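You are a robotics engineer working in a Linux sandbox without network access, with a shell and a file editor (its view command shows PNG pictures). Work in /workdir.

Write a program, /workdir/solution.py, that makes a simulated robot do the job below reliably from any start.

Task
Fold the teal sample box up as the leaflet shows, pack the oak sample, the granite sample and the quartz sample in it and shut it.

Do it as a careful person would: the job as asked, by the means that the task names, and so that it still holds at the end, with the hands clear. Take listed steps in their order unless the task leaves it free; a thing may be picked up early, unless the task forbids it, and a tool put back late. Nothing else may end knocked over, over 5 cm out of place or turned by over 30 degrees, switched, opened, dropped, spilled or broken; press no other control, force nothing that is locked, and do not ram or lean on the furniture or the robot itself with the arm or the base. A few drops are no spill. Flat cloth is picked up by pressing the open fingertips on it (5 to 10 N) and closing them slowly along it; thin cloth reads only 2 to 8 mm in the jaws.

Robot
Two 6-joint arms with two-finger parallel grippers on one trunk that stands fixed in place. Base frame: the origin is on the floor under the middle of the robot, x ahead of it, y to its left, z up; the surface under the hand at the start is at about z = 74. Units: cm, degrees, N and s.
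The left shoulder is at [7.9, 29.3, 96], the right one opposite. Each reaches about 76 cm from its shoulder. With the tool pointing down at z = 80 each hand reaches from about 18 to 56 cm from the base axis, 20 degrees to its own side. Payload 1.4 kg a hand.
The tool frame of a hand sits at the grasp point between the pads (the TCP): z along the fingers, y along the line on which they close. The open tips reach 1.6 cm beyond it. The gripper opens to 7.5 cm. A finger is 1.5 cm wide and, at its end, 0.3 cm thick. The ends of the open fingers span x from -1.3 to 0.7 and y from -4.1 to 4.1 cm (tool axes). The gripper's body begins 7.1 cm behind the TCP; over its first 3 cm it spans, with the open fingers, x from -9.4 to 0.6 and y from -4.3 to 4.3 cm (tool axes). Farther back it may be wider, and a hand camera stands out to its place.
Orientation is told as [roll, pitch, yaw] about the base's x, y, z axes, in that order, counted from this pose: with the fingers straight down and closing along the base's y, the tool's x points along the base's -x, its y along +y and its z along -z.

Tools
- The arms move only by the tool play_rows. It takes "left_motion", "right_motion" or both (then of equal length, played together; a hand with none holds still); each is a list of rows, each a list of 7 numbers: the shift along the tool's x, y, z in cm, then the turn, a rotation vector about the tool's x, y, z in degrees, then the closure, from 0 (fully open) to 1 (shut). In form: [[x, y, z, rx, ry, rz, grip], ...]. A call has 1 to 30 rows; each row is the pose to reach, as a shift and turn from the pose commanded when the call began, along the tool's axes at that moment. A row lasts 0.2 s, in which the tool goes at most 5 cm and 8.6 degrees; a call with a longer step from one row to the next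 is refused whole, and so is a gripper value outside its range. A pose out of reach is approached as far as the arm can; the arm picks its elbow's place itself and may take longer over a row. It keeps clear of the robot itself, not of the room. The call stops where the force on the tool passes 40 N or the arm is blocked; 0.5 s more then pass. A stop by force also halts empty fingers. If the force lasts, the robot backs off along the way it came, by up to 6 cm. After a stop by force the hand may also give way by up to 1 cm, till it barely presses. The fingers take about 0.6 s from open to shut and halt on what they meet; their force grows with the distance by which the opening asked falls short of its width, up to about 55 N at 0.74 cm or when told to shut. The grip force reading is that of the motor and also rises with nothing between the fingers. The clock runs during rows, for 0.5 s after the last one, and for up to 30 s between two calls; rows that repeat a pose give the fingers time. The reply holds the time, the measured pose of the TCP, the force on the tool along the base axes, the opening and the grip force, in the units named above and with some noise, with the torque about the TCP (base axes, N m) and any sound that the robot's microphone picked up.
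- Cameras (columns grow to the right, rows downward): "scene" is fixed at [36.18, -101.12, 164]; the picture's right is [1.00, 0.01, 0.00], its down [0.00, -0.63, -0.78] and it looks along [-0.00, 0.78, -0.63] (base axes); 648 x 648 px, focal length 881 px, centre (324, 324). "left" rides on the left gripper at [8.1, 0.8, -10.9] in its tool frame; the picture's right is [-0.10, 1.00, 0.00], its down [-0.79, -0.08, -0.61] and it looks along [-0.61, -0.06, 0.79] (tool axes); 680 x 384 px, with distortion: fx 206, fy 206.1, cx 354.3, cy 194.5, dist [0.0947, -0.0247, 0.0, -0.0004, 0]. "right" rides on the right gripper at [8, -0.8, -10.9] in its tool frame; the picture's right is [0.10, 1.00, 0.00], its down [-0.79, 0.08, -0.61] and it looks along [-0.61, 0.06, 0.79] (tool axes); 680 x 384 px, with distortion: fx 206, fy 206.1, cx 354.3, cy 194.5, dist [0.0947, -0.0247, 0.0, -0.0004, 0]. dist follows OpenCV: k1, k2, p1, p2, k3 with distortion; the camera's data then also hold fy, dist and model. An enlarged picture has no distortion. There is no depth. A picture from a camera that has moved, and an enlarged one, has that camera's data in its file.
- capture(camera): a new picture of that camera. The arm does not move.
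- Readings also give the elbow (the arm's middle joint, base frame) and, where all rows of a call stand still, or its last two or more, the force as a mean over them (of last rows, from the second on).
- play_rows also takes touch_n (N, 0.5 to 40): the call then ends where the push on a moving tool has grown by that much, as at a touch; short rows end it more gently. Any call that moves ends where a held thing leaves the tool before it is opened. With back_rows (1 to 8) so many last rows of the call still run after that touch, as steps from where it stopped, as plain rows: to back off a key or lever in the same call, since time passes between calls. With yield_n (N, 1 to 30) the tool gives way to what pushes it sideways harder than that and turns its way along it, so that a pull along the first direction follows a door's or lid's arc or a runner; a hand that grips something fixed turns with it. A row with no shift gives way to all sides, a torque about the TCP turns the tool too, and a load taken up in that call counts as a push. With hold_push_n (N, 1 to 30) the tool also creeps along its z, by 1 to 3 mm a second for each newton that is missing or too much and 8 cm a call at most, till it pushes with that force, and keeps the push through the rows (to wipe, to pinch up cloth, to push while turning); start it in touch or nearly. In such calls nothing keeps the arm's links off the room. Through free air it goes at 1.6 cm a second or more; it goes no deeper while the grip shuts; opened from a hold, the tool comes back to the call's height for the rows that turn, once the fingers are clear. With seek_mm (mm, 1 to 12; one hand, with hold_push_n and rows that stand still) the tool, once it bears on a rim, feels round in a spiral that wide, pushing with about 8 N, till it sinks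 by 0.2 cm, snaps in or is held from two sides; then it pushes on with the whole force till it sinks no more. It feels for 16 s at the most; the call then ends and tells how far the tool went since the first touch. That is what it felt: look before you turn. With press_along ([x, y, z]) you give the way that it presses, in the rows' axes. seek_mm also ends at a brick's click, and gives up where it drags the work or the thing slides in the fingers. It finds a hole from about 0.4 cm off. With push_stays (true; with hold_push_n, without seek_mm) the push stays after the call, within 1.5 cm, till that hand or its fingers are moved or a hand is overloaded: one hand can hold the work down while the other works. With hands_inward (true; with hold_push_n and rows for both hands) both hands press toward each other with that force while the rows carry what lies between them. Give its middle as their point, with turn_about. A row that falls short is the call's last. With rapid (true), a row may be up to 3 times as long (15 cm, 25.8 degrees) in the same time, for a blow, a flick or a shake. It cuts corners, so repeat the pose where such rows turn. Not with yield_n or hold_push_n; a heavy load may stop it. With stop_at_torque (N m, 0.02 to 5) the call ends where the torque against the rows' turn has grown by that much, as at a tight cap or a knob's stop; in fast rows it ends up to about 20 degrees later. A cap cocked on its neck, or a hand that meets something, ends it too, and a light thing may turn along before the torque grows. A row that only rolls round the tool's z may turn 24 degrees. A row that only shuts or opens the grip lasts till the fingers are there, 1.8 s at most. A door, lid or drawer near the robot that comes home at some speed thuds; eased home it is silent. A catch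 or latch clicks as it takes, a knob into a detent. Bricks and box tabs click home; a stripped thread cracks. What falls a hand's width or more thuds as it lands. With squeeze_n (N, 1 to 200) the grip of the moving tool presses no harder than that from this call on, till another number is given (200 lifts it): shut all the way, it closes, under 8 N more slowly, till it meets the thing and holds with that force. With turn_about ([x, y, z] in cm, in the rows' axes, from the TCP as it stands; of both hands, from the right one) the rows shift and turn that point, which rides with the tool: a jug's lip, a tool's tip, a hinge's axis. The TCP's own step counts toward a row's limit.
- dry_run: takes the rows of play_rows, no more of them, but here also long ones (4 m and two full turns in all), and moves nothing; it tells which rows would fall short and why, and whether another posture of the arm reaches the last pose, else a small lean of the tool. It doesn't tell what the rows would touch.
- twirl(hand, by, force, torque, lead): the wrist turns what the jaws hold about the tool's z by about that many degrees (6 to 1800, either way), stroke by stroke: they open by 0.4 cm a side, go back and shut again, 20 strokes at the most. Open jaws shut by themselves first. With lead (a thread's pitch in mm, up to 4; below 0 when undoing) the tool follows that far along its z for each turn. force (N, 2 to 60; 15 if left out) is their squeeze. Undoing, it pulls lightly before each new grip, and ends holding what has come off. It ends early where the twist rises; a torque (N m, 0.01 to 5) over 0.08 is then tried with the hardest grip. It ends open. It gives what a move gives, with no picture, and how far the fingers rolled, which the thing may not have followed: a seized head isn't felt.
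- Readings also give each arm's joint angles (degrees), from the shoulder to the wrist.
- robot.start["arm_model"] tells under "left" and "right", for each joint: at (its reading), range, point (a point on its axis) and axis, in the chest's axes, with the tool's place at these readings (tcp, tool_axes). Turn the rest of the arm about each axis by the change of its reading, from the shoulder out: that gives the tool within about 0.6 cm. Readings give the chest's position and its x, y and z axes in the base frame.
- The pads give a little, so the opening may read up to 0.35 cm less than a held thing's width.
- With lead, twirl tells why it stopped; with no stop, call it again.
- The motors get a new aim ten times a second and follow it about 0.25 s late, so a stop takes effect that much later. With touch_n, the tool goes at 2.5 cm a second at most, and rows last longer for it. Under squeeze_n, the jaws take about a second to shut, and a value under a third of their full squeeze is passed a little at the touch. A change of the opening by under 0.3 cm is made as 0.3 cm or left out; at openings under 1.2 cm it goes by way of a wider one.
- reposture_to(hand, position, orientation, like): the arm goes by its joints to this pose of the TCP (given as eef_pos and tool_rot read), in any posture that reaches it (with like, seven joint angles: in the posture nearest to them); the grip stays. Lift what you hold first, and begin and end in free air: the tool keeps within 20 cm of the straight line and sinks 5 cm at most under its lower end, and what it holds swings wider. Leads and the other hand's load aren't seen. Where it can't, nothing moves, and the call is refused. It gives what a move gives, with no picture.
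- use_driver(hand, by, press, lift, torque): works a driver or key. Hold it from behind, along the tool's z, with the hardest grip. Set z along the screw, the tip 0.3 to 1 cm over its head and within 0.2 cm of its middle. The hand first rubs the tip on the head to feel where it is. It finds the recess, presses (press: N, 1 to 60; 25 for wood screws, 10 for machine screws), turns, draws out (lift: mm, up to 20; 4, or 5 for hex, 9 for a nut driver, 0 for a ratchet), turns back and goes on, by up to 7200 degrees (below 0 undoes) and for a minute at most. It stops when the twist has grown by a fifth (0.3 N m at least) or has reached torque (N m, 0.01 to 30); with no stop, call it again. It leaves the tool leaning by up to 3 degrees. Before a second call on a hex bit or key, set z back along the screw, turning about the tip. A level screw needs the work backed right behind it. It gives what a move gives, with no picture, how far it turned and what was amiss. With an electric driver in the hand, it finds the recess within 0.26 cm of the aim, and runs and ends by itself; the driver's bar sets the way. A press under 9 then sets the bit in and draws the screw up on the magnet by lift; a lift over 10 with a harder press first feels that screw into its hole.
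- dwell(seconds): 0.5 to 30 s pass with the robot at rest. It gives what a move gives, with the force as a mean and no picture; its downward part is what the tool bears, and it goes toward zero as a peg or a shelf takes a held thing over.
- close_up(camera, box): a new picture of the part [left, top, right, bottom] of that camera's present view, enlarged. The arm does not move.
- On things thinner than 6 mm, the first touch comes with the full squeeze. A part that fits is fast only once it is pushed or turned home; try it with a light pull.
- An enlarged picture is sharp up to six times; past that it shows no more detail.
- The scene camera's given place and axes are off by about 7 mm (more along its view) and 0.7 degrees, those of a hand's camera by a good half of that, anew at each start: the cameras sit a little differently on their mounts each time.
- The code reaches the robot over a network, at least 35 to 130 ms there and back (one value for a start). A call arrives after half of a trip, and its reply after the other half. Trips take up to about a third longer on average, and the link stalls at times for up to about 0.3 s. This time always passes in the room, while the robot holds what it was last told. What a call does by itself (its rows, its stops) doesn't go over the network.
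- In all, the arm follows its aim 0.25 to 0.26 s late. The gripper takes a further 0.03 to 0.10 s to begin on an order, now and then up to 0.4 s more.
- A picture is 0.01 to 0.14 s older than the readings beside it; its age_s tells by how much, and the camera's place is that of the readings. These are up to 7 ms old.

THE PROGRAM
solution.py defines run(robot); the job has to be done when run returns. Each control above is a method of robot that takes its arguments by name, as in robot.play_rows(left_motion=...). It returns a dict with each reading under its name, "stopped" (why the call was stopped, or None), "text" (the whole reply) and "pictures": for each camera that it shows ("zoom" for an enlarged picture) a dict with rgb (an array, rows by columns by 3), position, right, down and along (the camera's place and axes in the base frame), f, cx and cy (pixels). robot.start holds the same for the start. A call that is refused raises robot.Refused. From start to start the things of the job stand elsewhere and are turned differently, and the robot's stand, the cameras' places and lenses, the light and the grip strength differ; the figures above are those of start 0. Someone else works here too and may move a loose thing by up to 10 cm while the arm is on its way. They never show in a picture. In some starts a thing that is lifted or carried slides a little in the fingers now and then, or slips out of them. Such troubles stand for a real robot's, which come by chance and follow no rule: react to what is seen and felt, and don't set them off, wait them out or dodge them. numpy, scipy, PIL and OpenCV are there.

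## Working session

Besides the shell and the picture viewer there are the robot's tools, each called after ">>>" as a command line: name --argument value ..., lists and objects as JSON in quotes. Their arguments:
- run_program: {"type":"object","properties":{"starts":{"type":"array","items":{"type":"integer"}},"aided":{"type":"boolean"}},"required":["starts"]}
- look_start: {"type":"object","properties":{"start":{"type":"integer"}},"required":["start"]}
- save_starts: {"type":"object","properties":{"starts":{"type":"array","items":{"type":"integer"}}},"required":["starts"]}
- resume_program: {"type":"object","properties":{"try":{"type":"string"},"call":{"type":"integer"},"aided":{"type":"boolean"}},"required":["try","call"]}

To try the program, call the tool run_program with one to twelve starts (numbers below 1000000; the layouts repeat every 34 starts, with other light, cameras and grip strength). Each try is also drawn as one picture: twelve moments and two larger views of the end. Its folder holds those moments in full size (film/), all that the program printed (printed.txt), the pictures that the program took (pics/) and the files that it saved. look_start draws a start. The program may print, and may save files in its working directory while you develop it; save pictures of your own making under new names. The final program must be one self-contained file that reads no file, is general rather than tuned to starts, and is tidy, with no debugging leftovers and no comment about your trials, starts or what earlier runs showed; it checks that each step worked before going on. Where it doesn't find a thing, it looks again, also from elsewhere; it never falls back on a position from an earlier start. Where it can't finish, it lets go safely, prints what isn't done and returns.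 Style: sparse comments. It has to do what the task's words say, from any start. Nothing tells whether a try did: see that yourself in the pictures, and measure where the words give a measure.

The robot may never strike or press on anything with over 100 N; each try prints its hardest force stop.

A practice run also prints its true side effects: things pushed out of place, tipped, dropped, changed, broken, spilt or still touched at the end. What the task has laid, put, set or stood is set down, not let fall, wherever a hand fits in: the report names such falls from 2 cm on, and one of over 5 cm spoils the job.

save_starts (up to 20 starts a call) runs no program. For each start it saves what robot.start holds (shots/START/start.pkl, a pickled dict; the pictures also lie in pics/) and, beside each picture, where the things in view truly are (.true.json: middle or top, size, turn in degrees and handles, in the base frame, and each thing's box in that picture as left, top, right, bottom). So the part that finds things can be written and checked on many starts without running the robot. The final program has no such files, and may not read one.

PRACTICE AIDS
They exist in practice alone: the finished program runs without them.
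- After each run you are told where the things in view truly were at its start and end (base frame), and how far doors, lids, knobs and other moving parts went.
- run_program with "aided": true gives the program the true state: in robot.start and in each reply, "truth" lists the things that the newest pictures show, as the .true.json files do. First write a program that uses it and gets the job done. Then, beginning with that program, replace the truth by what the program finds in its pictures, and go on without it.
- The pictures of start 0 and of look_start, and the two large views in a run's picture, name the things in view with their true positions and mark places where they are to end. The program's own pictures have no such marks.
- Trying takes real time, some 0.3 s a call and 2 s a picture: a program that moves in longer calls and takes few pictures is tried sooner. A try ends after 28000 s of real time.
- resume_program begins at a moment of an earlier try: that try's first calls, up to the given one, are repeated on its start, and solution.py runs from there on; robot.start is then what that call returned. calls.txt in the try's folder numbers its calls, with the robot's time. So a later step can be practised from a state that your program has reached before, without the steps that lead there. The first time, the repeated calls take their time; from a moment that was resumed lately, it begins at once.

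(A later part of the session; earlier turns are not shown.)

```bash
cd /workdir; cat core.py; cat packing.py
```

```text
import re
from contextlib import suppress
from functools import partial
from itertools import product

import cv2
import numpy as np
from scipy.ndimage import gaussian_filter1d
from scipy.optimize import minimize
from scipy.spatial.transform import Rotation

X, Y, Z = np.eye(3)
DOWN = np.diag([-1., 1., -1.])
TABLE = 74.0


class Trouble(Exception):
    pass


def dot(a, b):
    return (a * b).sum(-1)


def norm(a):
    return np.linalg.norm(a, axis=-1)


def apply(R, v):
    return (R @ np.asarray(v, float)[..., None])[..., 0]


def sind(a):
    return np.sin(np.radians(a))


def cosd(a):
    return np.cos(np.radians(a))


def turn(axis, degrees=1):
    w = np.asarray(axis, float) * np.asarray(degrees, float)[..., None]
    return Rotation.from_rotvec(w.reshape(-1, 3), degrees=True).as_matrix().reshape(w.shape + (3,))


def rotvec(R):
    return Rotation.from_matrix(R).as_rotvec(degrees=True)


def heading(degrees):
    return np.stack([cosd(degrees), sind(degrees), 0. * np.asarray(degrees)], -1)


def bearing(v):
    return np.degrees(np.arctan2(v[..., 1], v[..., 0]))


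def wrap(degrees):
    return (degrees + 180) % 360 - 180


def grid(*ranges):
    return np.stack(np.meshgrid(*ranges, indexing='ij'), -1).reshape(-1, len(ranges)).astype(float)


# ---- The arms

LINKS = 2.0, 26.4, 25.22, 7.35
WRIST = np.array([-4.4, 0, -16.63])
Q_MIN = np.array([-140, -88, 0, -74, -88, -118])
Q_MAX = np.array([140, 118, 161, 101.5, 88, 118])
STIFFNESS = np.radians([8000, 8000, 8000, 1000, 1000, 1000.])
TIP = np.array([0, 0, 1.6])


def row_of_balls(a, b, count, radius):
    return np.c_[np.linspace(a, b, count), np.full(count, radius)]


FINGER = np.vstack([row_of_balls([.05, .15, 1.1], [-.1, 1, -5], 5, .55), row_of_balls([-1.2, .25, .25], [-3.4, .5, -2.1], 3, .5),
                    row_of_balls([-4.8, .7, -3.3], [-8.5, 1, -5.3], 3, .55)])
BODY = np.vstack([row_of_balls([-1.2, s, -8.6], [-7.6, s, -8.6], 3, .7) for s in (3.26, -3.26)]
                 + [row_of_balls([-4.4, 0, -10], [-4.4, 0, -17], 3, .8), row_of_balls([10.4, 0, -8.6], [1, 0, -12.5], 4, .75)])
RADII = np.r_[FINGER[:, 3], FINGER[:, 3], BODY[:, 3], 3.7, 3.8, 5, [3.3] * 6, [5.5] * 3]
ALL = np.ones(len(RADII), bool)
BULK = ~np.isin(np.arange(len(RADII)), [i + first for i in (0, 1, 2, 5) for first in (0, len(FINGER))])
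OUTLINE = np.array([[x, side * (.22 + .2 * h), -h] for h in np.arange(0, 4.4, .25) for x in (.65, -.6 - .93 * h) for side in (1, -1)])


class Linkage:
    def __init__(self, shoulder):
        self.shoulder = np.array(shoulder, float)

    def inverse(self, p, R):
        """Joint angles for tool poses; a negative elbow angle means out of reach."""
        off, upper, fore, short = LINKS
        w = p + R @ WRIST - self.shoulder
        a = bearing(w)
        out, side, z = heading(a), heading(a + 90), R[..., 2]
        t = np.arctan2(dot(z, out), z[..., 2]) % (2 * np.pi)
        axis = np.cross(out * np.sin(t)[..., None] + Z * np.cos(t)[..., None], side)
        r, h = dot(w, out) - short * np.sin(t) - off, w[..., 2] - short * np.cos(t)
        c = (r * r + h * h - upper ** 2 - fore ** 2) / (2 * upper * fore)
        b = np.arccos(np.clip(c, -1, 1))
        s = np.arctan2(r, h) - np.arctan2(fore * np.sin(b), upper + fore * np.cos(b))
        return np.degrees(np.stack([np.radians(a), s, b - np.maximum(c - 1, 0), t - s - b, -np.arcsin(np.clip(dot(z, side), -1, 1)),
                                    np.arctan2(dot(R[..., 1], axis), -dot(R[..., 0], axis))], -1))

    def chain(self, q):
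        """Tool position and rotation, and the joints' points and axes."""
        off, upper, fore, short = LINKS
        out, side = heading(q[..., 0]), heading(q[..., 0] + 90)
        pitch = np.cumsum(q[..., 1:4], -1)[..., None]
        d = out[..., None, :] * sind(pitch) + Z * cosd(pitch)
        root = self.shoulder + off * out
        elbow = root + upper * d[..., 0, :]
        bend = elbow + fore * d[..., 1, :]
        wrist = bend + short * d[..., 2, :]
        axis = np.cross(d[..., 2, :], side)
        z = d[..., 2, :] * cosd(q[..., 4:5]) - side * sind(q[..., 4:5])
        w, c, s = np.cross(z, axis), cosd(q[..., 5:]), sind(q[..., 5:])
        R = np.stack([-axis * c - w * s, axis * s - w * c, z], -1)
        points = np.stack([self.shoulder + 0 * out, root, elbow, bend, wrist, wrist], -2)
        return wrist - R @ WRIST, R, points, np.stack([Z + 0 * out, side, side, side, -axis, z], -2)

    def forward(self, q):
        return self.chain(q)[:2]

    def reach(self, point, R, on_tool=TIP):
        return self.inverse(point - apply(R, on_tool), R)

    def give(self, q, point, force, torque=0):
        """How far the soft joints yield while the hand exerts a force at a point."""
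        _, _, points, axes = self.chain(q)
        moment = np.cross(np.asarray(point)[..., None, :] - points, np.asarray(force, float)[..., None, :])
        return dot(moment + torque, axes) / STIFFNESS

    def strained(self, q, point, force):
        """The command that exerts the force at q, cut back where the strain passes 1: an arm that trails further counts as blocked."""
        give = self.give(q, point, force)
        lag = norm(self.forward(q + give)[0] - self.forward(q)[0])
        strain = np.maximum((lag - .38 * norm(force)) / 4.2, np.abs(give[..., :3]).max(-1) / 9.4)
        return q + give / np.maximum(strain, 1)[..., None], strain

    def loaded(self, q, point, force):
        return self.strained(q, point, force)[0]

    def balls(self, q, grip):
        p, R, points, axes = self.chain(q)
        finger = FINGER[:, :3] + 3.75 * (1 - grip) * Y
        on_tool = np.vstack([finger, finger * [1, -1, 1], BODY[:, :3]])
        root, elbow, bend, wrist = (points[..., i, :] for i in (1, 2, 3, 4))
        arm = [wrist - 6.37 * axes[..., 4, :], wrist - 1.69 * axes[..., 4, :], bend]
        arm += [elbow + (bend - elbow) * s for s in np.linspace(0, .85, 6)] + [root + (elbow - root) * s for s in (.3, .55, .8)]
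        return np.concatenate([p[..., None, :] + on_tool @ np.swapaxes(R, -1, -2), np.stack(arm, -2)], -2)


def camera_pose(picture):
    axes = np.c_[picture['right'], picture['down'], picture['along']]
    return np.array(picture['position'], float), Rotation.from_matrix(axes).as_matrix()


class Arm(Linkage):
    """An arm as it truly stands; `nominal` is the arm that the motors read and are told."""

    def __init__(self, name, start):
        self.name, self.side = name, 1 if name == 'left' else -1
        self.nominal = Linkage([6, 30 * self.side, 96])
        self.errors = np.zeros(15)
        self.read(start)
        (p, R), (at, axes) = self.nominal.forward(self.reading), camera_pose(start['pictures'][name])
        self.mount = (at - p) @ R, R.T @ axes
        self.order, self.grip = self.reading, float(np.clip(1 - self.width / 7.5, 0, 1))
        self.unsure, self.tried = False, []
        self.home = self.nominal.inverse(np.array([31, 30 * self.side, 98.]), DOWN)

    offset = property(lambda self: self.errors[:6])
    shoulder = property(lambda self: self.nominal.shoulder + self.errors[6:9])
    now = property(lambda self: self.reading + self.offset)
    q = property(lambda self: self.order + self.offset)
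    parked = property(lambda self: self.home + self.offset)
    aside = property(lambda self: self.parked + [40 * self.side, 0, 0, 0, 0, 0])

    def read(self, reply):
        value = lambda key: reply[f'{self.name}_{key}']
        R = Rotation.from_euler('xyz', value('tool_rot'), degrees=True).as_matrix() @ DOWN
        self.reading = self.nominal.inverse(np.array(value('eef_pos')), R)
        self.force = np.array(reply.get(self.name + '_mean force', value('wrist_force')))
        self.torque, self.width, self.joints = np.array(value('ft_torque')), value('gripper_width'), value('joint angles')

    def at(self, q):
        return np.allclose(self.q, q)

    def tip(self, on_tool=TIP, q=None):
        p, R = self.forward(self.now if q is None else q)
        return p + apply(R, on_tool)

    def lens(self):
        """The camera's pose on the tool."""
        return self.mount[0] + self.errors[9:12], turn(self.errors[12:]) @ self.mount[1]

    def told(self, q, grip):
        return self.nominal.balls(q - self.offset, grip)

    def slack(self, q):
        room = np.minimum(q - self.offset - Q_MIN, Q_MAX - q + self.offset)
        room[..., 2] = (room[..., 2] - 19) / 2
        return room.min(-1)

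    def raised(self, q, height):
        p, R = self.forward(q)
        for back in (0, 2, 4, 7):
            for rise in (height, .7 * height):
                up = self.inverse(p + Z * rise - back * heading(q[0]), R)
                if self.slack(up) > (0 if height > 2 else -5):
                    return up
        return q


def trunk_gap(B):
    return (np.hypot(np.maximum(B[..., 0] - 19.87, 0), np.maximum(np.abs(B[..., 2] - 83.9) - 4.25, 0)) - RADII + .67).min(-1)


def arm_gap(A, B):
    """Least gap between each set of balls in A and all the sets in B."""
    B, radii = B.reshape(-1, 3), np.tile(RADII, B.size // 3 // len(RADII))
    square = dot(A, A)[..., None] + dot(B, B) - 2 * A @ B.T
    return ((np.sqrt(np.maximum(square, 0)) - radii).min(-1) - RADII).min(-1)


def room_gap(B, slabs):
    gap = (B[..., 2] - TABLE - RADII)[..., BULK].min(-1)
    for centre, axes, size, which in slabs:
        d = np.abs((B[..., which, :] - centre[..., None, :]) @ axes) - size
        gap = np.minimum(gap, (norm(np.maximum(d, 0)) + np.minimum(d.max(-1), 0) - RADII[which]).min(-1))
    return gap
from moves import *

# ---- Packing and shutting

SLOTS = np.array([[0, .3, 90], [-5.5, .3, 90], [5.5, .3, 90]])
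LID = [{'back wall': wall, 'lid': lid} for wall, lid in [*grid(range(0, 91, 15), range(0, 91, 15)), (7, 0), (88, 80), (88, 86), (88, 95)]]


def in_room(box, poses):
    return np.c_[box.point('floor', *poses[:, :2].T)[:, :2], poses[:, 2] + box.pose[2]]


def apart(a, b):
    """From one pose of a sample to another: along it, across it, and the turn."""
    return np.abs(np.r_[((b - a) @ turn(Z, a[2]))[:2], wrap(2 * (b - a)[2]) / 2])


class Packer(Folder):
    def glance(self, arm, name, guess):
        """Where a hand that hovers over a sample sees it."""
        views = self.look(arm, placed(rectangle(9, 7, 1), guess))
        score, pose = find_sample(views, name, guess + grid(np.arange(-4, 5, 2), np.arange(-4, 5, 2), (-30, 0, 30)))
        self.log('glance %.2f' % score, name, pose, apart(guess, pose), self.robot.truth.get(name + ' sample', {}).get('centre'))  #dev
        return pose if score > .7 else None

    def carry(self, box, name, goals, costs=0):
        """Takes a sample by its width and sets it down in the best of the given poses."""
        start = self.loose[name]
        goal, here, there, pitch = grid(range(len(goals)), (0, 180), (0, 180), np.arange(-40, 41, 10)).T
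        goals, costs = goals[goal.astype(int)], (costs + np.zeros(len(goals)))[goal.astype(int)]
        ends = np.stack([start + np.outer(here, Z), goals + np.outer(there, Z)], 1)[:, [0, 0, 1, 1]]
        R = turn(Z, ends[..., 2]) @ DOWN @ turn(Y, pitch[:, None])
        points = ends * [1, 1, 0] + np.outer(TABLE + np.array([4.5, .7, 8, .9]), Z)
        slabs = self.slabs(box, spared=[name])
        stroke = best(Stroke(arm, R, points, grip=.27, cost=np.abs(pitch) / 20 + costs, slabs=slabs) for arm in self.arms)
        yield stroke.margin
        arm, (above, pick, over, put), goal = stroke.arm, stroke.q, goals[stroke.choice]
        wide = room_gap(arm.balls(pick, 0), slabs) > 0
        self.go(arm, above, 0 if wide else .17, squeeze_n=30)
        self.settle(arm, above)
        seen = self.glance(arm, name, start)
        if seen is None or (apart(start, seen) > [1.2, .7, 9]).any():
            self.lost = [name] * (seen is None)
            self.loose[name] = start if seen is None else seen
            raise Trouble(f'the {name} sample is not where it was')
        self.lost = [name]
        self.must({arm: [arm.q + pick - above]}, speed=1.5)
        self.settle(arm, pick, .35)
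        self.jaws(arm, 1, 6)
        self.tell(arm, 'grip', stroke.points[1])  #dev
        self.check_grip(arm)
        self.must({arm: [arm.raised(pick, 8)]}, speed=2, carrying=True)
        self.check_grip(arm)
        self.go(arm, over, speed=3, carrying=True)
        self.settle(arm, over, carrying=True)
        low = arm.raised(put, 2.4)
        self.must({arm: [arm.q + low - over]}, speed=1.5, carrying=True)
        self.settle(arm, low, carrying=True)
        self.check_grip(arm)
        self.must({arm: [arm.q + arm.raised(put, -1.3) - low]}, speed=1, carrying=True)
        self.tell(arm, 'put', stroke.points[3])  #dev
        self.play({arm: [arm.q + arm.raised(put, -.3) - arm.raised(put, -1.3)]}, rest=0)
        self.jaws(arm, .28)
        self.must({arm: [arm.raised(put, 2), over]}, speed=2, rest=0)
        self.jaws(arm, 0)
        seen = self.glance(arm, name, goal)
        if seen is not None:
            self.loose[name], self.lost = seen, []

    def check_grip(self, arm):
        if not 4.1 < arm.width < 4.9:
            raise Trouble('the sample is not held')

    def lift_lid(self, box, top=60):
        """Lifts the lid by a wing, so that it stays far enough off the table for a finger to get under."""
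        axis = box.crease('back wall')[1]
        angle = np.r_[0, np.linspace(0, top, 5), top / 2, top / 2]
        swung = box.folded({'back wall': .7 * angle, 'lid': .3 * angle})
        leans = np.tile(np.arange(-30, 11, 10.), 2)
        R = turn(axis, leans[:, None] + angle) @ (turn(Z, box.pose[2] + np.repeat([90, 270], 5)) @ DOWN)[:, None]
        slabs = self.slabs(swung, ['lid'], WINGS)
        stroke = best(Stroke(arm, R, swung.point('lid', u, 23.5, np.array([5.3, *[1.6] * 6, 6])), grip=.55, cost=np.abs(leans + 20) / 30, slabs=slabs)
                      for arm in self.arms for u in (-9.2, 9.2))
        yield stroke.margin
        self.stirred = [LID, any_angle('left wing', 60), any_angle('right wing', 60)]
        arm, q = stroke.arm, stroke.q
        self.take_hold(arm, *q[:2], .55, 15)
        self.must({arm: q[2:6]}, speed=2, spin=5, rest=5)
        self.must({arm: q[6:7]}, speed=2, spin=5)
        self.jaws(arm, .55)
        self.must({arm: q[7:]}, speed=2, rest=0)

    def shut(self, box):
        """One hand swings the lid over and down while the other tucks the flap in behind the front wall."""
        _, axis, out, up = box.crease('back wall')
        wall = np.maximum([0, 0, 30, 50, 70, 85, 90, 90, 90, 90, 90, 90], min(box.angle['back wall'], 90))
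        lid = np.maximum([0, 0, 16, 26, 30, 32, 42, 55, 65, 75, 82, 92], min(box.angle['lid'], 55))
        swung, slope = box.folded({'back wall': wall, 'lid': lid}), wall + lid
        tips = np.where((slope < 60)[:, None], swung.point('lid', 0, 28.35) - 2 * Z - .3 * out,
                        swung.point('lid', 0, np.interp(slope, [60, 130], [26, 22]), -.5))
        tips[0] += 2 * out
        tips[:, 2] = np.maximum(tips[:, 2], TABLE + .6)
        forces = -arc(out, up, slope)[1] * np.r_[0, 0, np.interp(slope[2:], [0, 60, 155, 165, 172, 182], [0, 1.5, 2.5, 4, 6, 14])][:, None]
        R = turn(axis, -np.interp(slope, [0, 90], [30, 20])) @ leaning([0, 15])[:, None]
        cost, slabs = 2 * np.maximum(R[:, 0, :, 0] @ out, 0) + tilt_of(R[:, -1]) / 30, self.slabs(swung, ['lid', 'flap'])
        swings = [Stroke(arm, R, tips + axis * s, forces, cost=cost + abs(s) / 10, slabs=slabs) for arm in self.arms for s in (-4, 0, 4)]

        flap = min(box.angle['flap'], 100)
        tucked = box.folded({'back wall': 90, 'lid': np.array([65, 65, 65, 75, 79, 79]), 'flap': np.array([flap, flap, 112, 108, 104, 104])})
        tips = tucked.point('flap', 0, 28.35 + np.array([2.4, 2.4, 2.4, 2.2, 1.8, 1.8]), -.5)
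        tips[0] -= 2.5 * out
        tips[-1] += Z - 3 * out
        R = turn(axis, 30) @ leaning([0, 15])
        R = R[R[:, :, 0] @ out > -.3]
        cost, slabs = bulge(R, out, 3) + tilt_of(R) / 30, self.slabs(tucked, hanging_on('front wall') + ['lid', 'flap'])
        pairs = [(swing, Stroke(swing.arm.other, R, tips + axis * s, np.outer([0, 0, 3, 3, 3, 0], out), cost=cost + abs(s) / 10, slabs=slabs,
                                avoid=[balls[8:-1] for balls in swing.swept])) for swing in swings if swing.margin > -.5 for s in (-4, 0, 4)]
        if not pairs:
            yield -1
        swing, tuck = max(pairs, key=lambda pair: pair[0].score + pair[1].score)
        yield min(swing.margin, tuck.margin)
        self.stirred = [LID, any_angle('flap', 0)]
        arm, helper = swing.arm, tuck.arm
        self.go(arm, swing.q[0], 1, squeeze_n=200)
        self.settle(arm, swing.q[0], .4)
        self.confirm(arm)
        self.must({arm: swing.command[1:9]}, speed=2)
        self.tell(arm, 'swung', swing.points[8]); self.peek()  #dev
        self.box = box.folded({'back wall': 90, 'lid': 60})
        self.go(helper, tuck.q[0], 1, squeeze_n=200)
        self.settle(helper, tuck.q[0])
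        self.must({helper: tuck.command[1:3]}, speed=1)
        self.tell(helper, 'tuck', tuck.points[2]); self.peek()  #dev
        for i in (0, 1):
            self.must({arm: [swing.command[9 + i]], helper: [tuck.command[3 + i]]}, speed=.6)
            self.tell(arm, 'lower', swing.points[9 + i]); self.tell(helper, 'tuck', tuck.points[3 + i]); self.peek()  #dev
        self.must({helper: [tuck.q[-1]]}, speed=1.5, rest=0)
        self.go(helper, helper.parked, 0)
        self.must({arm: swing.command[-1:]}, speed=1)
        self.take(self.robot.dwell(seconds=12))
        self.tell(arm, 'pressed', swing.points[-1]); self.peek()  #dev
        self.release(arm, 6)
```

```bash
cd /workdir; cat sight.py; cat dev.py; cat tools/devsol.py; cat tools/lg.sh; cat tools/ed.py
```

```text
from box import *

# ---- Seeing the box

APEX = np.array([[.45, -3.98, 1.6], [.45, 3.98, 1.6]])
ARM_SPREAD = np.array([.7, .6, .6, 3, 3, 2, 1.2, 1.2, 1, .35, .35, .35, .45, .45, .45])


class View:
    """A picture without distortion and the true pose of its camera."""

    def __init__(self, picture, arm=None):
        self.rgb, self.f, self.centre = picture['rgb'], picture['f'], np.array([picture['cx'], picture['cy']]) - .5
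        self.arm, self.given, self.slip, self.width = arm, camera_pose(picture), np.zeros(6), arm and arm.width
        self.spread = np.repeat([.08, .2] if arm else [1, .8], 3)
        if arm:
            R = self.given[1] @ arm.mount[1].T
            self.reading = arm.nominal.inverse(self.given[0] - R @ arm.mount[0], R)
        self.place()
        self.smooth = cv2.GaussianBlur(self.rgb.astype(np.float32), (0, 0), .7)
        self.light = self.smooth.sum(-1)
        tint = self.smooth @ np.float32([-2, 1, 1]) / (self.light + 12)
        usual = np.median(self.light[tint > .3]) if (tint > .3).mean() > .01 else np.median(self.light) / 2
        self.teal = np.clip(tint / .4, -.3, 1)
        scale = self.f / (18 if arm else self.at[2] - TABLE + 30)
        dark = cv2.morphologyEx(((self.light < .6 * usual) & (tint < .18)).astype(np.uint8), cv2.MORPH_OPEN, disc(.6 * scale))
        self.hidden = cv2.dilate(dark, disc(.3 * scale + 3)).astype(np.float32)

    def place(self):
        """Sets the camera's pose; returns how it moves with the arm's errors."""
        (self.at, self.R), moves = self.given, None
        if self.arm:
            p, R, points, axes = self.arm.chain(self.reading + self.arm.offset)
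            at, turned = self.arm.lens()
            self.at, self.R, none = p + R @ at, R @ turned, np.zeros((3, 3))
            moves = np.block([[np.radians(np.cross(axes, self.at - points)).T, np.eye(3), R, none], [axes.T, none, none, R]])
        self.at, self.R = self.at + self.slip[:3], turn(self.slip[3:]) @ self.R
        return moves

    def pixels(self, points):
        d = (points - self.at) @ self.R
        depth = np.maximum(d[..., 2], 1e-3)
        return self.centre + self.f * d[..., :2] / depth[..., None], depth

    def rays(self, pixels):
        return np.concatenate([(pixels - self.centre) / self.f, np.ones(pixels.shape[:-1] + (1,))], -1) @ self.R.T


def disc(size):
    return cv2.getStructuringElement(cv2.MORPH_ELLIPSE, (int(size) | 1,) * 2)


def sample(layer, pixels, outside=0):
    return cv2.remap(layer, pixels.astype(np.float32), None, cv2.INTER_LINEAR, borderValue=outside)


def cast(box, origin, rays):
    """Depth and tealness of the box along rays."""
    shape, rays = rays.shape[:-1], rays.reshape(-1, 3).astype(np.float32)
    depth, teal = np.full(len(rays), 1e3), np.zeros(len(rays))
    for p in BLANK:
        R, t = box.frame(p.name)
        normals = (p.normals @ R.T).astype(np.float32)
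        speed = normals @ rays.T + 1e-12
        when = (p.offsets - normals @ (origin - t)).astype(np.float32)[:, None] / speed
        enter = np.where(speed < 0, when, 0)
        first = enter.max(0)
        hit = np.flatnonzero((first > 0) & (first < np.where(speed > 0, when, 1e3).min(0)) & (first < depth))
        depth[hit], teal[hit] = first[hit], p.colours[enter[:, hit].argmax(0)]
    return depth.reshape(shape), teal.reshape(shape)


def edges(box, view, span, pieces=BLANK):
    """The cut edges in view: points, their panels, normals, how far off the picture shows them, and how surely."""
    frames = [(p, *box.frame(p.name)) for p in pieces]
    points = np.concatenate([t + p.rim @ R.T for p, R, t in frames])
    along = np.concatenate([p.along @ R.T for p, R, t in frames])
    names = np.concatenate([[p.name] * len(p.rim) for p in pieces])
    pixels, depth = view.pixels(points)
    seen = (depth > 3) & (sample(view.hidden, pixels[None], 1)[0] == 0)
    seen &= cast(box, view.at, view.rays(pixels))[0] > depth - .15
    points, along, names, depth = points[seen], along[seen], names[seen], depth[seen]
    if not len(points):
        return points, names, points, depth, depth, depth
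    across = np.cross(along, points - view.at)
    across /= norm(across)[:, None]
    step = np.maximum(span / 8, .5 * depth / view.f)
    pixels = view.pixels(points[:, None] + across[:, None] * (np.arange(-14, 15) * step[:, None])[..., None])[0]
    windows = lambda a: np.lib.stride_tricks.sliding_window_view(a, 13, 1)
    model = gaussian_filter1d(cast(box, view.at, view.rays(pixels[:, 5:-5]))[1], 1.2)[:, 3:-3]
    real = windows(gaussian_filter1d(sample(view.teal, pixels), .8))
    hidden, marked = windows(sample(view.hidden, pixels, 1)).max(-1) > .5, np.ptp(model, axis=1) > .35
    model, real = model - model.mean(-1, keepdims=True), real - real.mean(-1, keepdims=True)
    match = dot(real, model[:, None]) / np.sqrt((dot(real, real) + .03) * (dot(model, model) + .01)[:, None])
    rows, best = np.arange(len(points)), np.argmax(match - hidden - .1 * np.linspace(-1, 1, 17) ** 2, 1).clip(1, 15)
    a, b, c = (match[rows, best + i] for i in (-1, 0, 1))
    offset = (best - 8 + np.clip((c - a) / np.maximum(2 * (2 * b - a - c), 1e-3), -1, 1)) * step
    due = marked * ~hidden[:, 8] / (1 + (depth / view.f / .12) ** 2)
    return points, names, across, offset, due * np.clip((b - .55) * 4, 0, 1) * ~hidden[rows, best], due


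def fit(box, views, spans, loose, shift=2., fingertips=None):
    """Fits the box to the views, and with fingertips the arms' errors too. Returns it and each panel's share of edges found."""
    arms = list(fingertips or ())
    spread = np.r_[shift, shift, 3 * shift, [loose.get(name, 1e-3) for name in HINGES], np.tile(ARM_SPREAD, len(arms)),
                   np.concatenate([view.spread for view in views])]
    first = 3 + len(HINGES)
    slips = first + 15 * len(arms)
    start = np.r_[box.pose, list(box.angle.values()), np.zeros(len(spread) - first)]
    x = np.concatenate([start[:first], *(arm.errors for arm in arms), *(view.slip for view in views)])
    for span in spans:
        J, offsets, weights, dues, owners = [], [], [], [], []
        for i, view in enumerate(views):
            moves = view.place()
            points, names, across, offset, weight, due = edges(box, view, span)
            about = lambda at: np.radians(np.cross(points - at, across))
            rows = np.zeros((len(points), len(x)))
            rows[:, :3] = np.c_[across[:, :2], about(box.frame('floor')[1])[:, 2]]
            for k, name in enumerate(HINGES):
                middle, axis = box.crease(name)[:2]
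                rows[:, 3 + k] = about(middle) @ axis * np.isin(names, [n for n in HINGES if name in lineage(n)])
            camera = rows[:, slips + 6 * i:slips + 6 * i + 6] = -np.c_[across, about(view.at)]
            if view.arm in arms:
                rows[:, first + 15 * arms.index(view.arm):][:, :15] = camera @ moves
            for collection, part in zip((J, offsets, weights, dues, owners), (rows, offset, weight, due, names)):
                collection.append(part)
        J, offsets, weights, dues, owners = map(np.concatenate, (J, offsets, weights, dues, owners))
        H, g = np.diag(spread ** -2.), (start - x) / spread ** 2
        for k, arm in enumerate(arms):
            at, axes = arm.lens()
            for apex, ray in zip(APEX, fingertips[arm]):
                across = np.cross(np.eye(3), axes @ ray) / .03
                rows = np.zeros((3, len(x)))
                rows[:, first + 15 * k + 9:][:, :6] = np.c_[across, np.radians(np.cross(apex - at, across))]
                H, g = H + rows.T @ rows, g + rows.T @ across @ (apex - at)
        step = 0 * x
        for width in (1, .5, .25, .2, .2):
            w = weights / (1 + ((offsets - J @ step) / (width * span)) ** 2) / (span / 2) ** 2
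            step = np.linalg.solve(H + J.T @ (J * w[:, None]), g + J.T @ (w * offsets))
        x = x + step
        box = Box(x[:3], zip(HINGES, x[3:first]))
        for k, arm in enumerate(arms):
            arm.errors = x[first + 15 * k:][:15]
        for i, view in enumerate(views):
            view.slip = x[slips + 6 * i:][:6]
            view.place()
    found = weights * (np.abs(offsets - J @ step) < .15)
    shares = {name: (found[owners == name].sum() + .5) / (dues[owners == name].sum() + 1) for name in PANELS}
    return box, {**shares, 'all': found.sum() / (dues.sum() + 10), 'score': 1.5 * found.sum() - dues.sum() / 2}


def scan(box, views, states, span=.7):
    """The box with that set of fold angles, of those given, whose edges show best in the views."""
    moving = [p for p in BLANK if set(lineage(p.name)) & set(states[0])]

    def shown(trial):
        found = [edges(trial, view, span, moving)[3:] for view in views]
        return sum(weight @ np.exp(-(2.5 * offset / span) ** 2) - .25 * due.sum() for offset, weight, due in found)
    return max([box] + [box.folded(state) for state in states], key=shown)


def find_fingertips(views):
    """Rays, in the camera's axes, to the tips of the open fingers, which stay dark in all the views."""
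    view = views[0]
    light = np.median([v.light / np.median(v.light) for v in views], 0)
    at, axes = view.arm.mount
    rays = []
    for d in (APEX - at) @ axes:
        size = int(1.5 * view.f / d[2])
        x, y = np.maximum(view.centre + view.f * d[:2] / d[2] - size, 0).astype(int)
        part = light[y:y + 2 * size, x:x + 2 * size]
        dark = part < (np.median(part[:size // 3]) + np.percentile(part[-4:], 10)) / 2
        labels = cv2.connectedComponents(dark.astype(np.uint8))[1]
        rows, columns = np.nonzero(labels == np.bincount(labels[-1][dark[-1]]).argmax())
        top = rows < rows.min() + .08 * view.f / d[2]
        ray = np.r_[([x + columns[top].mean(), y + rows.min() - .5] - view.centre) / view.f, 1]
        rays.append(ray / norm(ray))
    return rays
"""dev: Job with logging, truth comparison and checkpoints"""
from rig import *
from job import *
import traceback,os
SHORT=lambda n:''.join(w[0] for w in n.split())
class Dev(Job):
    slow=0
    def __init__(s,robot,resume=None,n=None):
        s.f=open('log.txt','w');s.saved=False
        if resume:
            m,start,state,truth=pickle.load(open(resume,'rb'))
            if start is None:start,state['scene']=pickle.load(open(os.path.dirname(resume)+'/start.pkl','rb'))
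            tap=Tap(robot);tap.start=start;tap.n=n or m;tap.truth={**truth,**tap.truth}
            s.squared=set();s.clicked=s.pressed=False;s.__dict__.update(state);s.robot=tap;s.reply=robot.start
            for a in s.arms:a.tried=[]
        else:super().__init__(Tap(robot))
        s.robot.out=s.log;s.story=[]
    def log(s,*a):
        t=' '.join(('%.1f'%x if isinstance(x,(float,np.floating)) else str(x)) for x in a);t=t.replace('np.float64','').replace('array','')
        print(s.robot.n,t,file=s.f,flush=True)
        if t.startswith('trouble'):s.story.append('['+t[9:]+']')
    def picture(s,arm,window):
        v=super().picture(arm,window);s.robot.shots.append((s.robot.n,arm and arm.name,arm and arm.width,arm and (arm.order.copy(),arm.force.copy())));pickle.dump(s.robot.shots,open('shots.pkl','wb'));return v
    def tell(s,arm,tag,*more):
        s.log('   ',tag,arm.name[0],'tip',arm.tip(),'rpy',to_rpy(arm.forward(arm.now)[1]).round(0),'F',arm.force,'w %.2f'%arm.width,*more)
    def truly(s,keys=None):
        if 'teal sample box' not in s.robot.truth:return ''
        t=s.robot.true_box();return 'TRUE %s '%t.pose+' '.join('%s %.0f'%(SHORT(k),t.angle[k]) for k in keys or HINGES if abs(t.angle[k])>2)
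    def seen(s,box,shares):
        s.log('  seen %.2f'%shares['all'],box.pose,' '.join('%s %.0f(%.1f)'%(SHORT(k),v,shares[k]) for k,v in box.angle.items() if abs(v)>3),s.truly())
    def peek(s,name='front wall',half=13):
        H=s.box.crease(name)[0];s.look(None,H+grid((-half,half),(-half,half),(0,5)));s.log('      ',s.truly())
    def carry_out(s,move):
        L=move.gi_frame.f_locals;op=move.__name__;name=L.get('name') or '';n=s.robot.n;s.log('>',op,name)
        super().carry_out(move);s.save('c%d'%s.robot.n)
        s.story.append('(%.0f,%.0f,%.0f)'%tuple(s.box.pose) if op=='slide' else '%s-%s%s'%(op[:2],SHORT(name),'=%.0f'%s.box.angle[name] if name in HINGES else ''))
    def save(s,tag):
        if not s.saved:pickle.dump(({**s.robot.start},s.scene),open('start.pkl','wb'));s.saved=True
        pickle.dump((s.robot.n,None,{k:v for k,v in s.__dict__.items() if k not in('robot','f','reply','views','story','scene','saved')},s.robot.truth),open(tag+'.pkl','wb'))
    def mark(s,tag):
        s.save(tag);s.log('CHECKPOINT',tag);s.story.append('<%s@%d>'%(tag,s.robot.n))
    def guard(s,f):
        try:f()
        except Trouble as t:s.story.append('FAILED: %s'%t)
        except Exception:traceback.print_exc()
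        print(' '.join(s.story))
import sys;sys.path.insert(0,'/workdir')
from dev import *
def run(robot):
    j=Dev(robot);j.guard(lambda:(j.study(),j.mark('study'),j.finish()))
#!/bin/bash
# compact log: lg.sh run [from-call] [to-call] [width]
awk -v n=${2:-0} -v m=${3:-99999} '$1>=n && $1<=m' /workdir/runs/$1*/log.txt | sed -E 's/ +/ /g; s/\[ /[/g; s/ \]/]/g; s/\([01]\.[0-9]\)//g; s/the commanded pose is now the measured one//g; s/\] stopped in.*/]/; s/seen .* TRUE/seen TRUE/; s/out of reach, approached as far as the arm can//' | grep -v "CHECKPOINT\|confirm\| > " | cut -c1-${4:-200}
def sub(path,old,new,count=1):
    s=open(path).read();assert old in s,(path,old);open(path,'w').write(s.replace(old,new,count))
def between(path,a,b,new):
    s=open(path).read();i=s.index(a);j=s.index(b,i) if b else len(s);open(path,'w').write(s[:i]+new+s[j:])
```

```bash
cd /workdir
ls runs | grep 084; tools/lg.sh 084_start13 270 420 190
```

```text
084_start13
084_start21
084_start6
084_start9
277 seen TRUE [38.1 0. 2.] ls 90 rs 92 lfe 93 rfe 94 lbe -24 rbe -12 iw 21
277 rolling the front wall [('roll', None)] [1.3]
284 hold l tip [38. 1.6 74.1] rpy [-12. 7. 29.] F [-0.2 -0.3 14.9] w 0.00 [38. 1.2 74.3]
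290 rolled r tip [37.6 -6.9 76.1] rpy [2. -14. 2.] F [-1.8 -0.5 3.5] w 2.62 [-0.7 0.3 0.1]
291 TRUE [38.1 0. 2.] ls 90 rs 92 lfe 90 rfe 91 lbe -24 rbe -12 fw 88 wt 92 iw 59
292 pinch r tip [37.6 -7.2 76.2] rpy [3. -13. 1.] F [0.2 -2.3 2.2] w 1.50
293 TRUE [38.1 0. 2.] ls 90 rs 92 lfe 90 rfe 90 lbe -24 rbe -12 fw 89 wt 79 iw 88
293 trouble: the inner wall did not come down
305 seen TRUE [38.2 -0.1 1.] ls 90 rs 92 lfe 89 rfe 90 lbe -24 rbe -12 fw 50 wt 50 iw 54
305 rolling the front wall [('roll', None)] [2.4]
312 hold l tip [34.3 1.4 74.] rpy [-14. -1. 30.] F [1.2 -0. 15.9] w 0.00 [34.2 1. 74.3]
317 !! ['stopped in row 30 (right hand): the held thing left the tool; ']
318 rolled r tip [38.6 -6.7 76.3] rpy [2. -1. 1.] F [-0.4 0.6 1.1] w 2.59 [0.2 0.5 0.4]
319 TRUE [38.3 0.3 3.] ls 90 rs 92 lfe 90 rfe 90 lbe -24 rbe -12 fw 87 wt 69 iw 82
320 pinch r tip [38.6 -7.2 76.4] rpy [1. -1. 2.] F [1.7 1.4 1.9] w 0.85
321 TRUE [38.4 0.4 2.] ls 90 rs 92 lfe 90 rfe 90 lbe -24 rbe -12 fw 90 wt 68 iw 112
322 eased r tip [38.6 -7.2 76.4] rpy [1. -1. 2.] F [0.7 1.2 1.6] w 0.90 17.6
323 eased r tip [38.6 -7.2 76.4] rpy [1. -1. 2.] F [1. 1.5 1.9] w 0.90 10.8
324 seated r tip [38.5 -7.6 74.] rpy [-0. -1. 2.] F [0.2 1.9 13.6] w 0.91 None
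325 TRUE [38.4 0.2 2.] ls 90 rs 92 lfe 90 rfe 90 lbe -24 rbe -12 fw 90 wt 79 iw 102
339 seen TRUE [38.3 0.5 2.] ls 90 rs 92 lfe 90 rfe 90 lbe -24 rbe -12 fw 90 wt 78 iw 101
339 rolling the front wall [('roll', None)] [2.]
346 hold l tip [38. 5.1 74.] rpy [14. -0. -150.] F [0.3 0.6 13.5] w 0.00 [38.2 4.7 74.3]
352 rolled r tip [38.4 -7. 75.6] rpy [-0. 0. 2.] F [-0.6 -1.2 0.1] w 2.74 [-0.1 -0.3 -0.3]
353 TRUE [38.3 1. 2.] ls 90 rs 92 lfe 90 rfe 90 lbe -24 rbe -12 fw 90 wt 78 iw 101
354 pinch r tip [38.6 -6.7 75.7] rpy [1. -0. 2.] F [2.2 3. 1.] w 0.86
355 TRUE [38.3 1. 2.] ls 90 rs 92 lfe 90 rfe 90 lbe -24 rbe -12 fw 90 wt 79 iw 102
356 eased r tip [38.6 -6.7 75.6] rpy [1. -0. 2.] F [1.3 2.6 1.1] w 0.91 17.4
357 eased r tip [38.6 -6.8 75.7] rpy [1. -0. 2.] F [1.4 2.3 0.6] w 0.91 11.4
358 !! ['heard: click, click'] None [1.7, 1.1, 14.6] [-0.2, 0.2, 14.7]
358 seated r tip [38.5 -6.7 73.9] rpy [1. -0. 2.] F [-0.5 0.8 14.7] w 0.94 click, click
359 TRUE [38.3 1. 2.] ls 90 rs 92 lfe 90 rfe 90 lbe -24 rbe -12 fw 90 wt 80 iw 100
371 seen TRUE [38.3 1. 2.] ls 90 rs 91 lfe 90 rfe 90 lbe -24 rbe -12 fw 90 wt 80 iw 100
371 rolling the front wall [('roll', None)] [0.9]
378 hold l tip [38.2 5.6 74.] rpy [-13. -8. 61.] F [0.8 0.1 13.6] w 0.00 [38.3 5.2 74.3]
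384 rolled r tip [38.7 -6.4 75.7] rpy [-0. -0. 3.] F [-1.2 -1.1 0.2] w 2.75 [-0.1 -0.3 -0.3]
385 TRUE [38.3 0.9 2.] ls 90 rs 91 lfe 90 rfe 90 lbe -24 rbe -12 fw 90 wt 80 iw 100
386 pinch r tip [38.8 -6.7 75.7] rpy [-0. -0. 3.] F [1.3 0.8 0.7] w 0.86
387 TRUE [38.3 0.9 2.] ls 90 rs 91 lfe 90 rfe 90 lbe -24 rbe -12 fw 90 wt 80 iw 101
388 eased r tip [38.8 -6.7 75.7] rpy [-0. -0. 3.] F [1.1 0.9 0.8] w 0.91 17.3
389 eased r tip [38.8 -6.7 75.7] rpy [-0. -0. 3.] F [1.4 1.1 1.] w 0.91 10.8
390 seated r tip [38.8 -6.8 74.] rpy [-0. -1. 2.] F [-0.3 0.5 15.1] w 0.93 None
391 TRUE [38.3 0.9 2.] ls 90 rs 91 lfe 90 rfe 90 lbe -24 rbe -12 fw 90 wt 80 iw 100
403 seen TRUE [38.3 0.9 2.] ls 90 rs 91 lfe 90 rfe 90 lbe -24 rbe -12 fw 90 wt 80 iw 100
403 rolling the front wall [('roll', None)] [1.3]
410 hold l tip [38.3 5.4 74.] rpy [-14. -0. -0.] F [0.5 0.3 15.4] w 0.00 [38.2 5.1 74.3]
416 rolled r tip [38. -6.8 75.6] rpy [-0. -14. 3.] F [-0.9 -0.5 0.6] w 2.77 [-0.7 -0.5 -0.4]
417 TRUE [38.3 0.9 2.] ls 90 rs 91 lfe 90 rfe 90 lbe -24 rbe -12 fw 90 wt 80 iw 99
418 pinch r tip [38.1 -6.8 75.6] rpy [0. -14. 2.] F [1.1 1.3 0.6] w 0.86
419 TRUE [38.3 0.9 2.] ls 90 rs 91 lfe 90 rfe 90 lbe -24 rbe -12 fw 90 wt 80 iw 101
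420 eased r tip [38.1 -6.8 75.6] rpy [0. -14. 2.] F [1.1 1.5 0.4] w 0.91 17.2
```

```bash
cd /workdir; for s in 13 6 21 9; do echo == $s; grep -A9 "> crease" runs/084_start$s/log.txt | grep -E "> crease|landed|bear|clamp|rolled|seen|!!|trouble" | sed -E 's/ +/ /g; s/\[ /[/g; s/ \]/]/g; s/seen .* TRUE/seen TRUE/; s/the commanded pose is now the measured one//g' | cut -c1-170; done
```

```text
== 13
51 > crease left side
57 landed r tip [28.5 -16.5 74.] rpy [2. 0. -66.] F [0.5 -1.4 8.4] w 7.50 [-0.2 -0. -0.2]
62 bear r tip [28.6 -16.7 73.8] rpy [1. -1. -66.] F [-8.1 -3.4 26.4] w 7.42 [-0. -0.3 -0.4] [-0.1 -0.2 -0.6] cop -3.7
63 clamp r tip [28.8 -16.7 73.8] rpy [2. -1. -66.] F [-6.4 -2.4 25.8] w 6.53 19.6
64 !! ['stopped in row 6 (right hand): the arm was blocked; '] stopped in row 6 (right hand): the arm was blocked;  [-0.1, -0.3, -0.7] [1.7, 0.5, 0.1]
64 rolled r tip [28.2 -16.6 77.7] rpy [-48. 1. -66.] F [1.7 0.5 0.1] w 3.98
75 seen TRUE [39.4 -11.7 25.] ls 25
75 > crease right side
85 landed l tip [47.8 -1.9 74.5] rpy [-2. -16. -65.] F [0.2 -0.1 0.3] w 7.50 [0.2 -0.2 0.2]
88 bear l tip [46.8 -1.4 73.8] rpy [-3. -13. -65.] F [6.2 3.5 24.5] w 7.50 [-0.7 0.3 -0.5] [-0.7 0.3 -0.8] cop -2.3
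89 clamp l tip [46.7 -1.5 73.8] rpy [-3. -13. -64.] F [5.5 3.3 24.4] w 6.16 20.2
90 rolled l tip [45.2 -2.5 75.] rpy [43. -11. -75.] F [3. 1.2 13.] w 2.34
99 seen TRUE [38.6 -12. 25.] ls 25 rs 10
99 > crease right side
108 landed l tip [46.8 -2.2 74.2] rpy [-3. -15. -64.] F [-0.3 0.7 1.1] w 7.50 [0.1 -0.1 -0.1]
111 bear l tip [46. -1.7 73.8] rpy [-3. -13. -65.] F [6.1 3.5 25.8] w 7.50 [-0.8 0.4 -0.5] [-0.7 0.4 -0.9] cop -2.3
112 clamp l tip [46.4 -1.5 73.9] rpy [-1. -13. -65.] F [6.9 3.4 25.5] w 4.67 19.8
112 trouble: the finger slid over the edge
113 !! ['stopped in row 4 (left hand): the held thing left the tool; '] stopped in row 4 (left hand): the held thing left the tool;  [-2.2, 2.2, 0.4] [-0.3, -0.2, -0.4]
124 seen TRUE [36.1 -12.9 25.] ls 24 rs 8
124 > crease right side
134 landed l tip [44.2 -3.1 74.5] rpy [-2. -15. -64.] F [-0.2 0. 0.3] w 7.50 [0.1 -0.2 0.2]
136 bear l tip [43.5 -2.6 73.8] rpy [-2. -14. -64.] F [4.6 2.2 27.3] w 7.49 [-0.6 0.3 -0.5] [-0.6 0.3 -0.8] cop -2.5
137 clamp l tip [44. -2.3 73.8] rpy [-1. -13. -64.] F [4.9 2.3 26.7] w 4.70 19.2
137 trouble: the finger slid over the edge
146 seen TRUE [35.7 -13.1 25.] ls 24 rs 12
257 > crease inner wall
264 landed r tip [37.2 -16.1 74.1] rpy [3. -10. 1.] F [-0.9 -0.2 6.1] w 7.49 [-0. 0. -0.1]
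266 bear r tip [37. -15.9 73.8] rpy [2. -10. 1.] F [-0.6 -5.2 25.9] w 7.49 [-0.2 0.2 -0.4] [-0.3 0.2 -0.3] cop -2.0
267 clamp r tip [37. -15.8 73.8] rpy [2. -10. 1.] F [-0.4 -4.9 25.3] w 6.54 19.1
268 rolled r tip [37.2 -14.9 75.6] rpy [-42. -8. 8.] F [-0.8 -8.3 23.4] w 4.67
277 seen TRUE [38.1 0. 2.] ls 90 rs 92 lfe 93 rfe 94 lbe -24 rbe -12 iw 21
== 6
51 > crease right side
58 landed r tip [32.7 8.7 74.4] rpy [-2. -15. 61.] F [-0.6 -0.7 5.8] w 7.51 [-0. -0. 0.1]
61 bear r tip [32.4 8.2 73.6] rpy [-1. -14. 61.] F [-5.3 4.8 27.6] w 7.48 [-0.4 -0.5 -0.8] [-0.4 -0.6 -0.9] cop -1.8
62 clamp r tip [32.6 8. 73.6] rpy [-1. -14. 60.] F [-4.9 4. 27.2] w 6.55 18.3
63 rolled r tip [33.9 7.7 75.5] rpy [43. -11. 51.] F [-7. 5.7 23.8] w 5.13
64 !! ['stopped in row 4 (right hand): the held thing left the tool; '] stopped in row 4 (right hand): the held thing left the tool;  [0.1, -1.1, -0.5] [-0.1, -0.5, -0.5]
76 seen TRUE [47.1 6.8 151.] rs 26
76 > crease left side
83 landed r tip [53.5 -3.4 74.1] rpy [3. -20. 60.] F [-2.3 -1. 1.4] w 7.51 [0.1 0. -0.3]
88 !! ['stopped in row 3 (right hand): the arm was blocked (hand on something outside); '] stopped in row 3 (right hand): the arm was blocked (hand on something outside);
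88 bear r tip [53.4 -3.2 74.] rpy [3. -20. 59.] F [5. -3.1 24.1] w 7.51 [-0. 0.2 -0.3] [-0. 0.2 -0.6] cop -1.1
89 clamp r tip [53.7 -3.1 74.2] rpy [2. -21. 59.] F [0.1 -0.6 1.6] w 0.00 0.0
89 trouble: the finger slid over the edge
99 seen TRUE [44.7 8.2 151.] rs 26
99 > crease left side
106 landed r tip [51. -1.7 74.1] rpy [2. -15. 60.] F [0.7 -0.1 2.4] w 7.48 [0. 0.2 -0.2]
110 bear r tip [50.1 -1.6 73.1] rpy [4. -14. 59.] F [7.3 -2. 25.9] w 7.48 [-0.8 0.3 -1.1] [-0.9 0.3 -1.6] cop -2.3
111 clamp r tip [50. -1.6 73.1] rpy [4. -14. 59.] F [6.2 -2.7 25.9] w 6.38 17.1
112 !! ['stopped in row 10 (right hand): the arm was blocked; '] stopped in row 10 (right hand): the arm was blocked;  [0.9, 0.0, 0.0] [-0.2, -0.5, 0.3]
112 rolled r tip [50.2 -1.4 76.2] rpy [-44. -12. 69.] F [-0.2 -0.5 0.3] w 4.00
123 seen TRUE [44. 8.7 150.] ls 22 rs 26
354 > crease inner wall
360 landed l tip [37. 15.9 74.1] rpy [-2. -15. -1.] F [-1.1 0.1 6.3] w 7.45 [0. -0. 0.1]
363 bear l tip [36.8 15.8 73.9] rpy [-2. -15. -2.] F [-0.8 6.9 28.] w 7.45 [-0.2 -0.1 -0.1] [-0. -0.1 -1.] cop -1.9
364 clamp l tip [36.7 15.7 73.9] rpy [-2. -15. -1.] F [-0.4 6. 27.6] w 6.55 17.8
365 rolled l tip [36.8 14.3 75.9] rpy [41. -10. -11.] F [-0.2 8.1 28.2] w 5.57
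366 !! ['stopped in row 3 (left hand): the held thing left the tool; '] stopped in row 3 (left hand): the held thing left the tool;  [0.5, -0.3, 0.4] [-0.6, 0.0, -0.1]
377 seen TRUE [39.1 -0.8 180.] ls 91 rs 89 lfe 103 rfe 91 lbe -10 rbe -11 iw 22
== 21
51 > crease left side
58 landed l tip [31.6 -7.2 74.4] rpy [2. -15. -66.] F [-0.4 2.5 8.3] w 7.48 [-0.1 0. 0.]
60 bear l tip [31.4 -6.7 73.8] rpy [1. -14. -65.] F [-4.8 -2.4 27.2] w 7.48 [-0.3 0.6 -0.6] [-0.3 0.6 -0.7] cop -2.2
61 clamp l tip [31.6 -6.6 73.8] rpy [1. -14. -65.] F [-4.9 -1.9 27.6] w 6.64 18.1
62 rolled l tip [32.8 -6.4 75.7] rpy [-44. -10. -56.] F [-9.4 -2.3 21.5] w 5.04
63 !! ['stopped in row 4 (left hand): the held thing left the tool; '] stopped in row 4 (left hand): the held thing left the tool;  [0.0, -1.3, 0.4] [-0.2, 0.6, -0.1]
75 seen TRUE [44.3 -7.6 24.] ls 26
75 > crease right side
84 landed l tip [53.5 2.5 74.1] rpy [-2. -20. -65.] F [0.2 -0.2 1.3] w 7.44 [0.2 -0.2 -0.3]
87 bear l tip [52.5 2.5 73.3] rpy [-4. -20. -65.] F [4.8 1.8 23.4] w 7.44 [-0.8 -0.2 -0.9] [-0.8 -0.2 -1.4] cop -1.2
88 clamp l tip [52.5 2.5 73.4] rpy [-4. -19. -64.] F [5.5 1.8 23.7] w 6.36 17.5
89 rolled l tip [50.1 1.2 74.1] rpy [40. -15. -80.] F [3. -0.8 6.5] w 0.00
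98 seen TRUE [43.5 -7.9 24.] ls 26 rs 18
265 > crease inner wall
271 landed r tip [38.4 -15.7 74.1] rpy [2. -10. 8.] F [-1.1 0.3 7.2] w 7.48 [0. 0.1 0.]
276 bear r tip [38.2 -15.6 74.1] rpy [2. -10. 8.] F [1. -8. 26.7] w 7.48 [-0.2 0.2 0.] [-0.2 0.2 -0.2] cop -2.6
277 clamp r tip [38.2 -15.5 74.1] rpy [2. -10. 8.] F [1.1 -6.8 26.5] w 6.80 17.7
278 rolled r tip [37.8 -14.1 76.] rpy [-39. -7. 14.] F [1.2 -8. 25.5] w 5.76
279 !! ['stopped in row 3 (right hand): the held thing left the tool; '] stopped in row 3 (right hand): the held thing left the tool;  [-0.1, -1.0, -0.3] [0.0, -1.2, 0.4]
290 seen TRUE [36.6 0. 8.] ls 92 rs 91 lfe 95 rfe 94 lbe -19 rbe -21 iw 23
== 9
52 > crease left side
58 landed r tip [30.7 -0.3 74.4] rpy [-3. -20. 81.] F [0.7 -2.3 8.6] w 7.50 [0.1 -0. 0.]
61 bear r tip [31. -0.8 74.] rpy [-2. -20. 80.] F [-6.9 0.4 27.8] w 7.47 [0.4 -0.5 -0.4] [0.4 -0.4 -0.6] cop -1.4
62 clamp r tip [31.1 -0.8 74.1] rpy [-2. -20. 80.] F [-7.3 0.8 27.1] w 6.88 18.3
63 rolled r tip [32.5 -0.8 76.] rpy [42. -15. 66.] F [-7.4 1.2 26.6] w 5.61
64 !! ['stopped in row 2 (right hand): the held thing left the tool; '] stopped in row 2 (right hand): the held thing left the tool;  [-0.1, 0.2, -0.2] [0.5, 0.0, -0.7]
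75 seen TRUE [43.9 0.2 -8.] ls 26
195 > crease right side
206 landed l tip [47.2 10.4 74.] rpy [-3. 0. -68.] F [0.1 0.1 2.5] w 7.50 [-0.3 0.2 -0.2]
211 bear l tip [46.5 10. 73.1] rpy [-4. 1. -68.] F [2.3 3.1 27.2] w 7.50 [-0.9 -0.2 -1.] [-0.9 -0.2 -1.4] cop 2.7
212 clamp l tip [46.6 10. 73.1] rpy [-4. 0. -68.] F [6.4 1.9 27.4] w 6.79 20.1
213 rolled l tip [45.4 9.6 75.] rpy [38. 0. -68.] F [6.5 4. 25.1] w 5.49
214 !! ['stopped in row 4 (left hand): the held thing left the tool; '] stopped in row 4 (left hand): the held thing left the tool;  [0.1, -0.1, 0.5] [0.0, 0.2, 0.2]
225 seen TRUE [38.1 -0.7 23.] ls 93 rs 23 lfe -43 lbe -43
315 > crease inner wall
321 landed r tip [36.3 -15.4 74.1] rpy [2. -10. 1.] F [-0.8 0. 8.1] w 7.47 [0.1 0. 0.1]
323 bear r tip [36.1 -15.4 73.9] rpy [1. -10. 1.] F [-0.8 -5.6 28.7] w 7.44 [-0.1 0. -0.2] [0. 0. -0.6] cop -2.2
324 clamp r tip [36.1 -15.3 73.9] rpy [2. -10. 1.] F [-0.9 -5.4 27.3] w 6.73 19.1
325 rolled r tip [36. -14.4 75.6] rpy [-40. -7. 7.] F [0.2 -7.1 22.3] w 4.68
326 !! ['stopped in row 3 (right hand): the held thing left the tool; '] stopped in row 3 (right hand): the held thing left the tool;  [-0.7, -0.3, 0.1] [-0.7, -1.7, 0.6]
337 seen TRUE [37.8 1.1 1.] ls 92 rs 92 lfe 93 rfe 94 lbe -19 rbe -18 iw 22
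```

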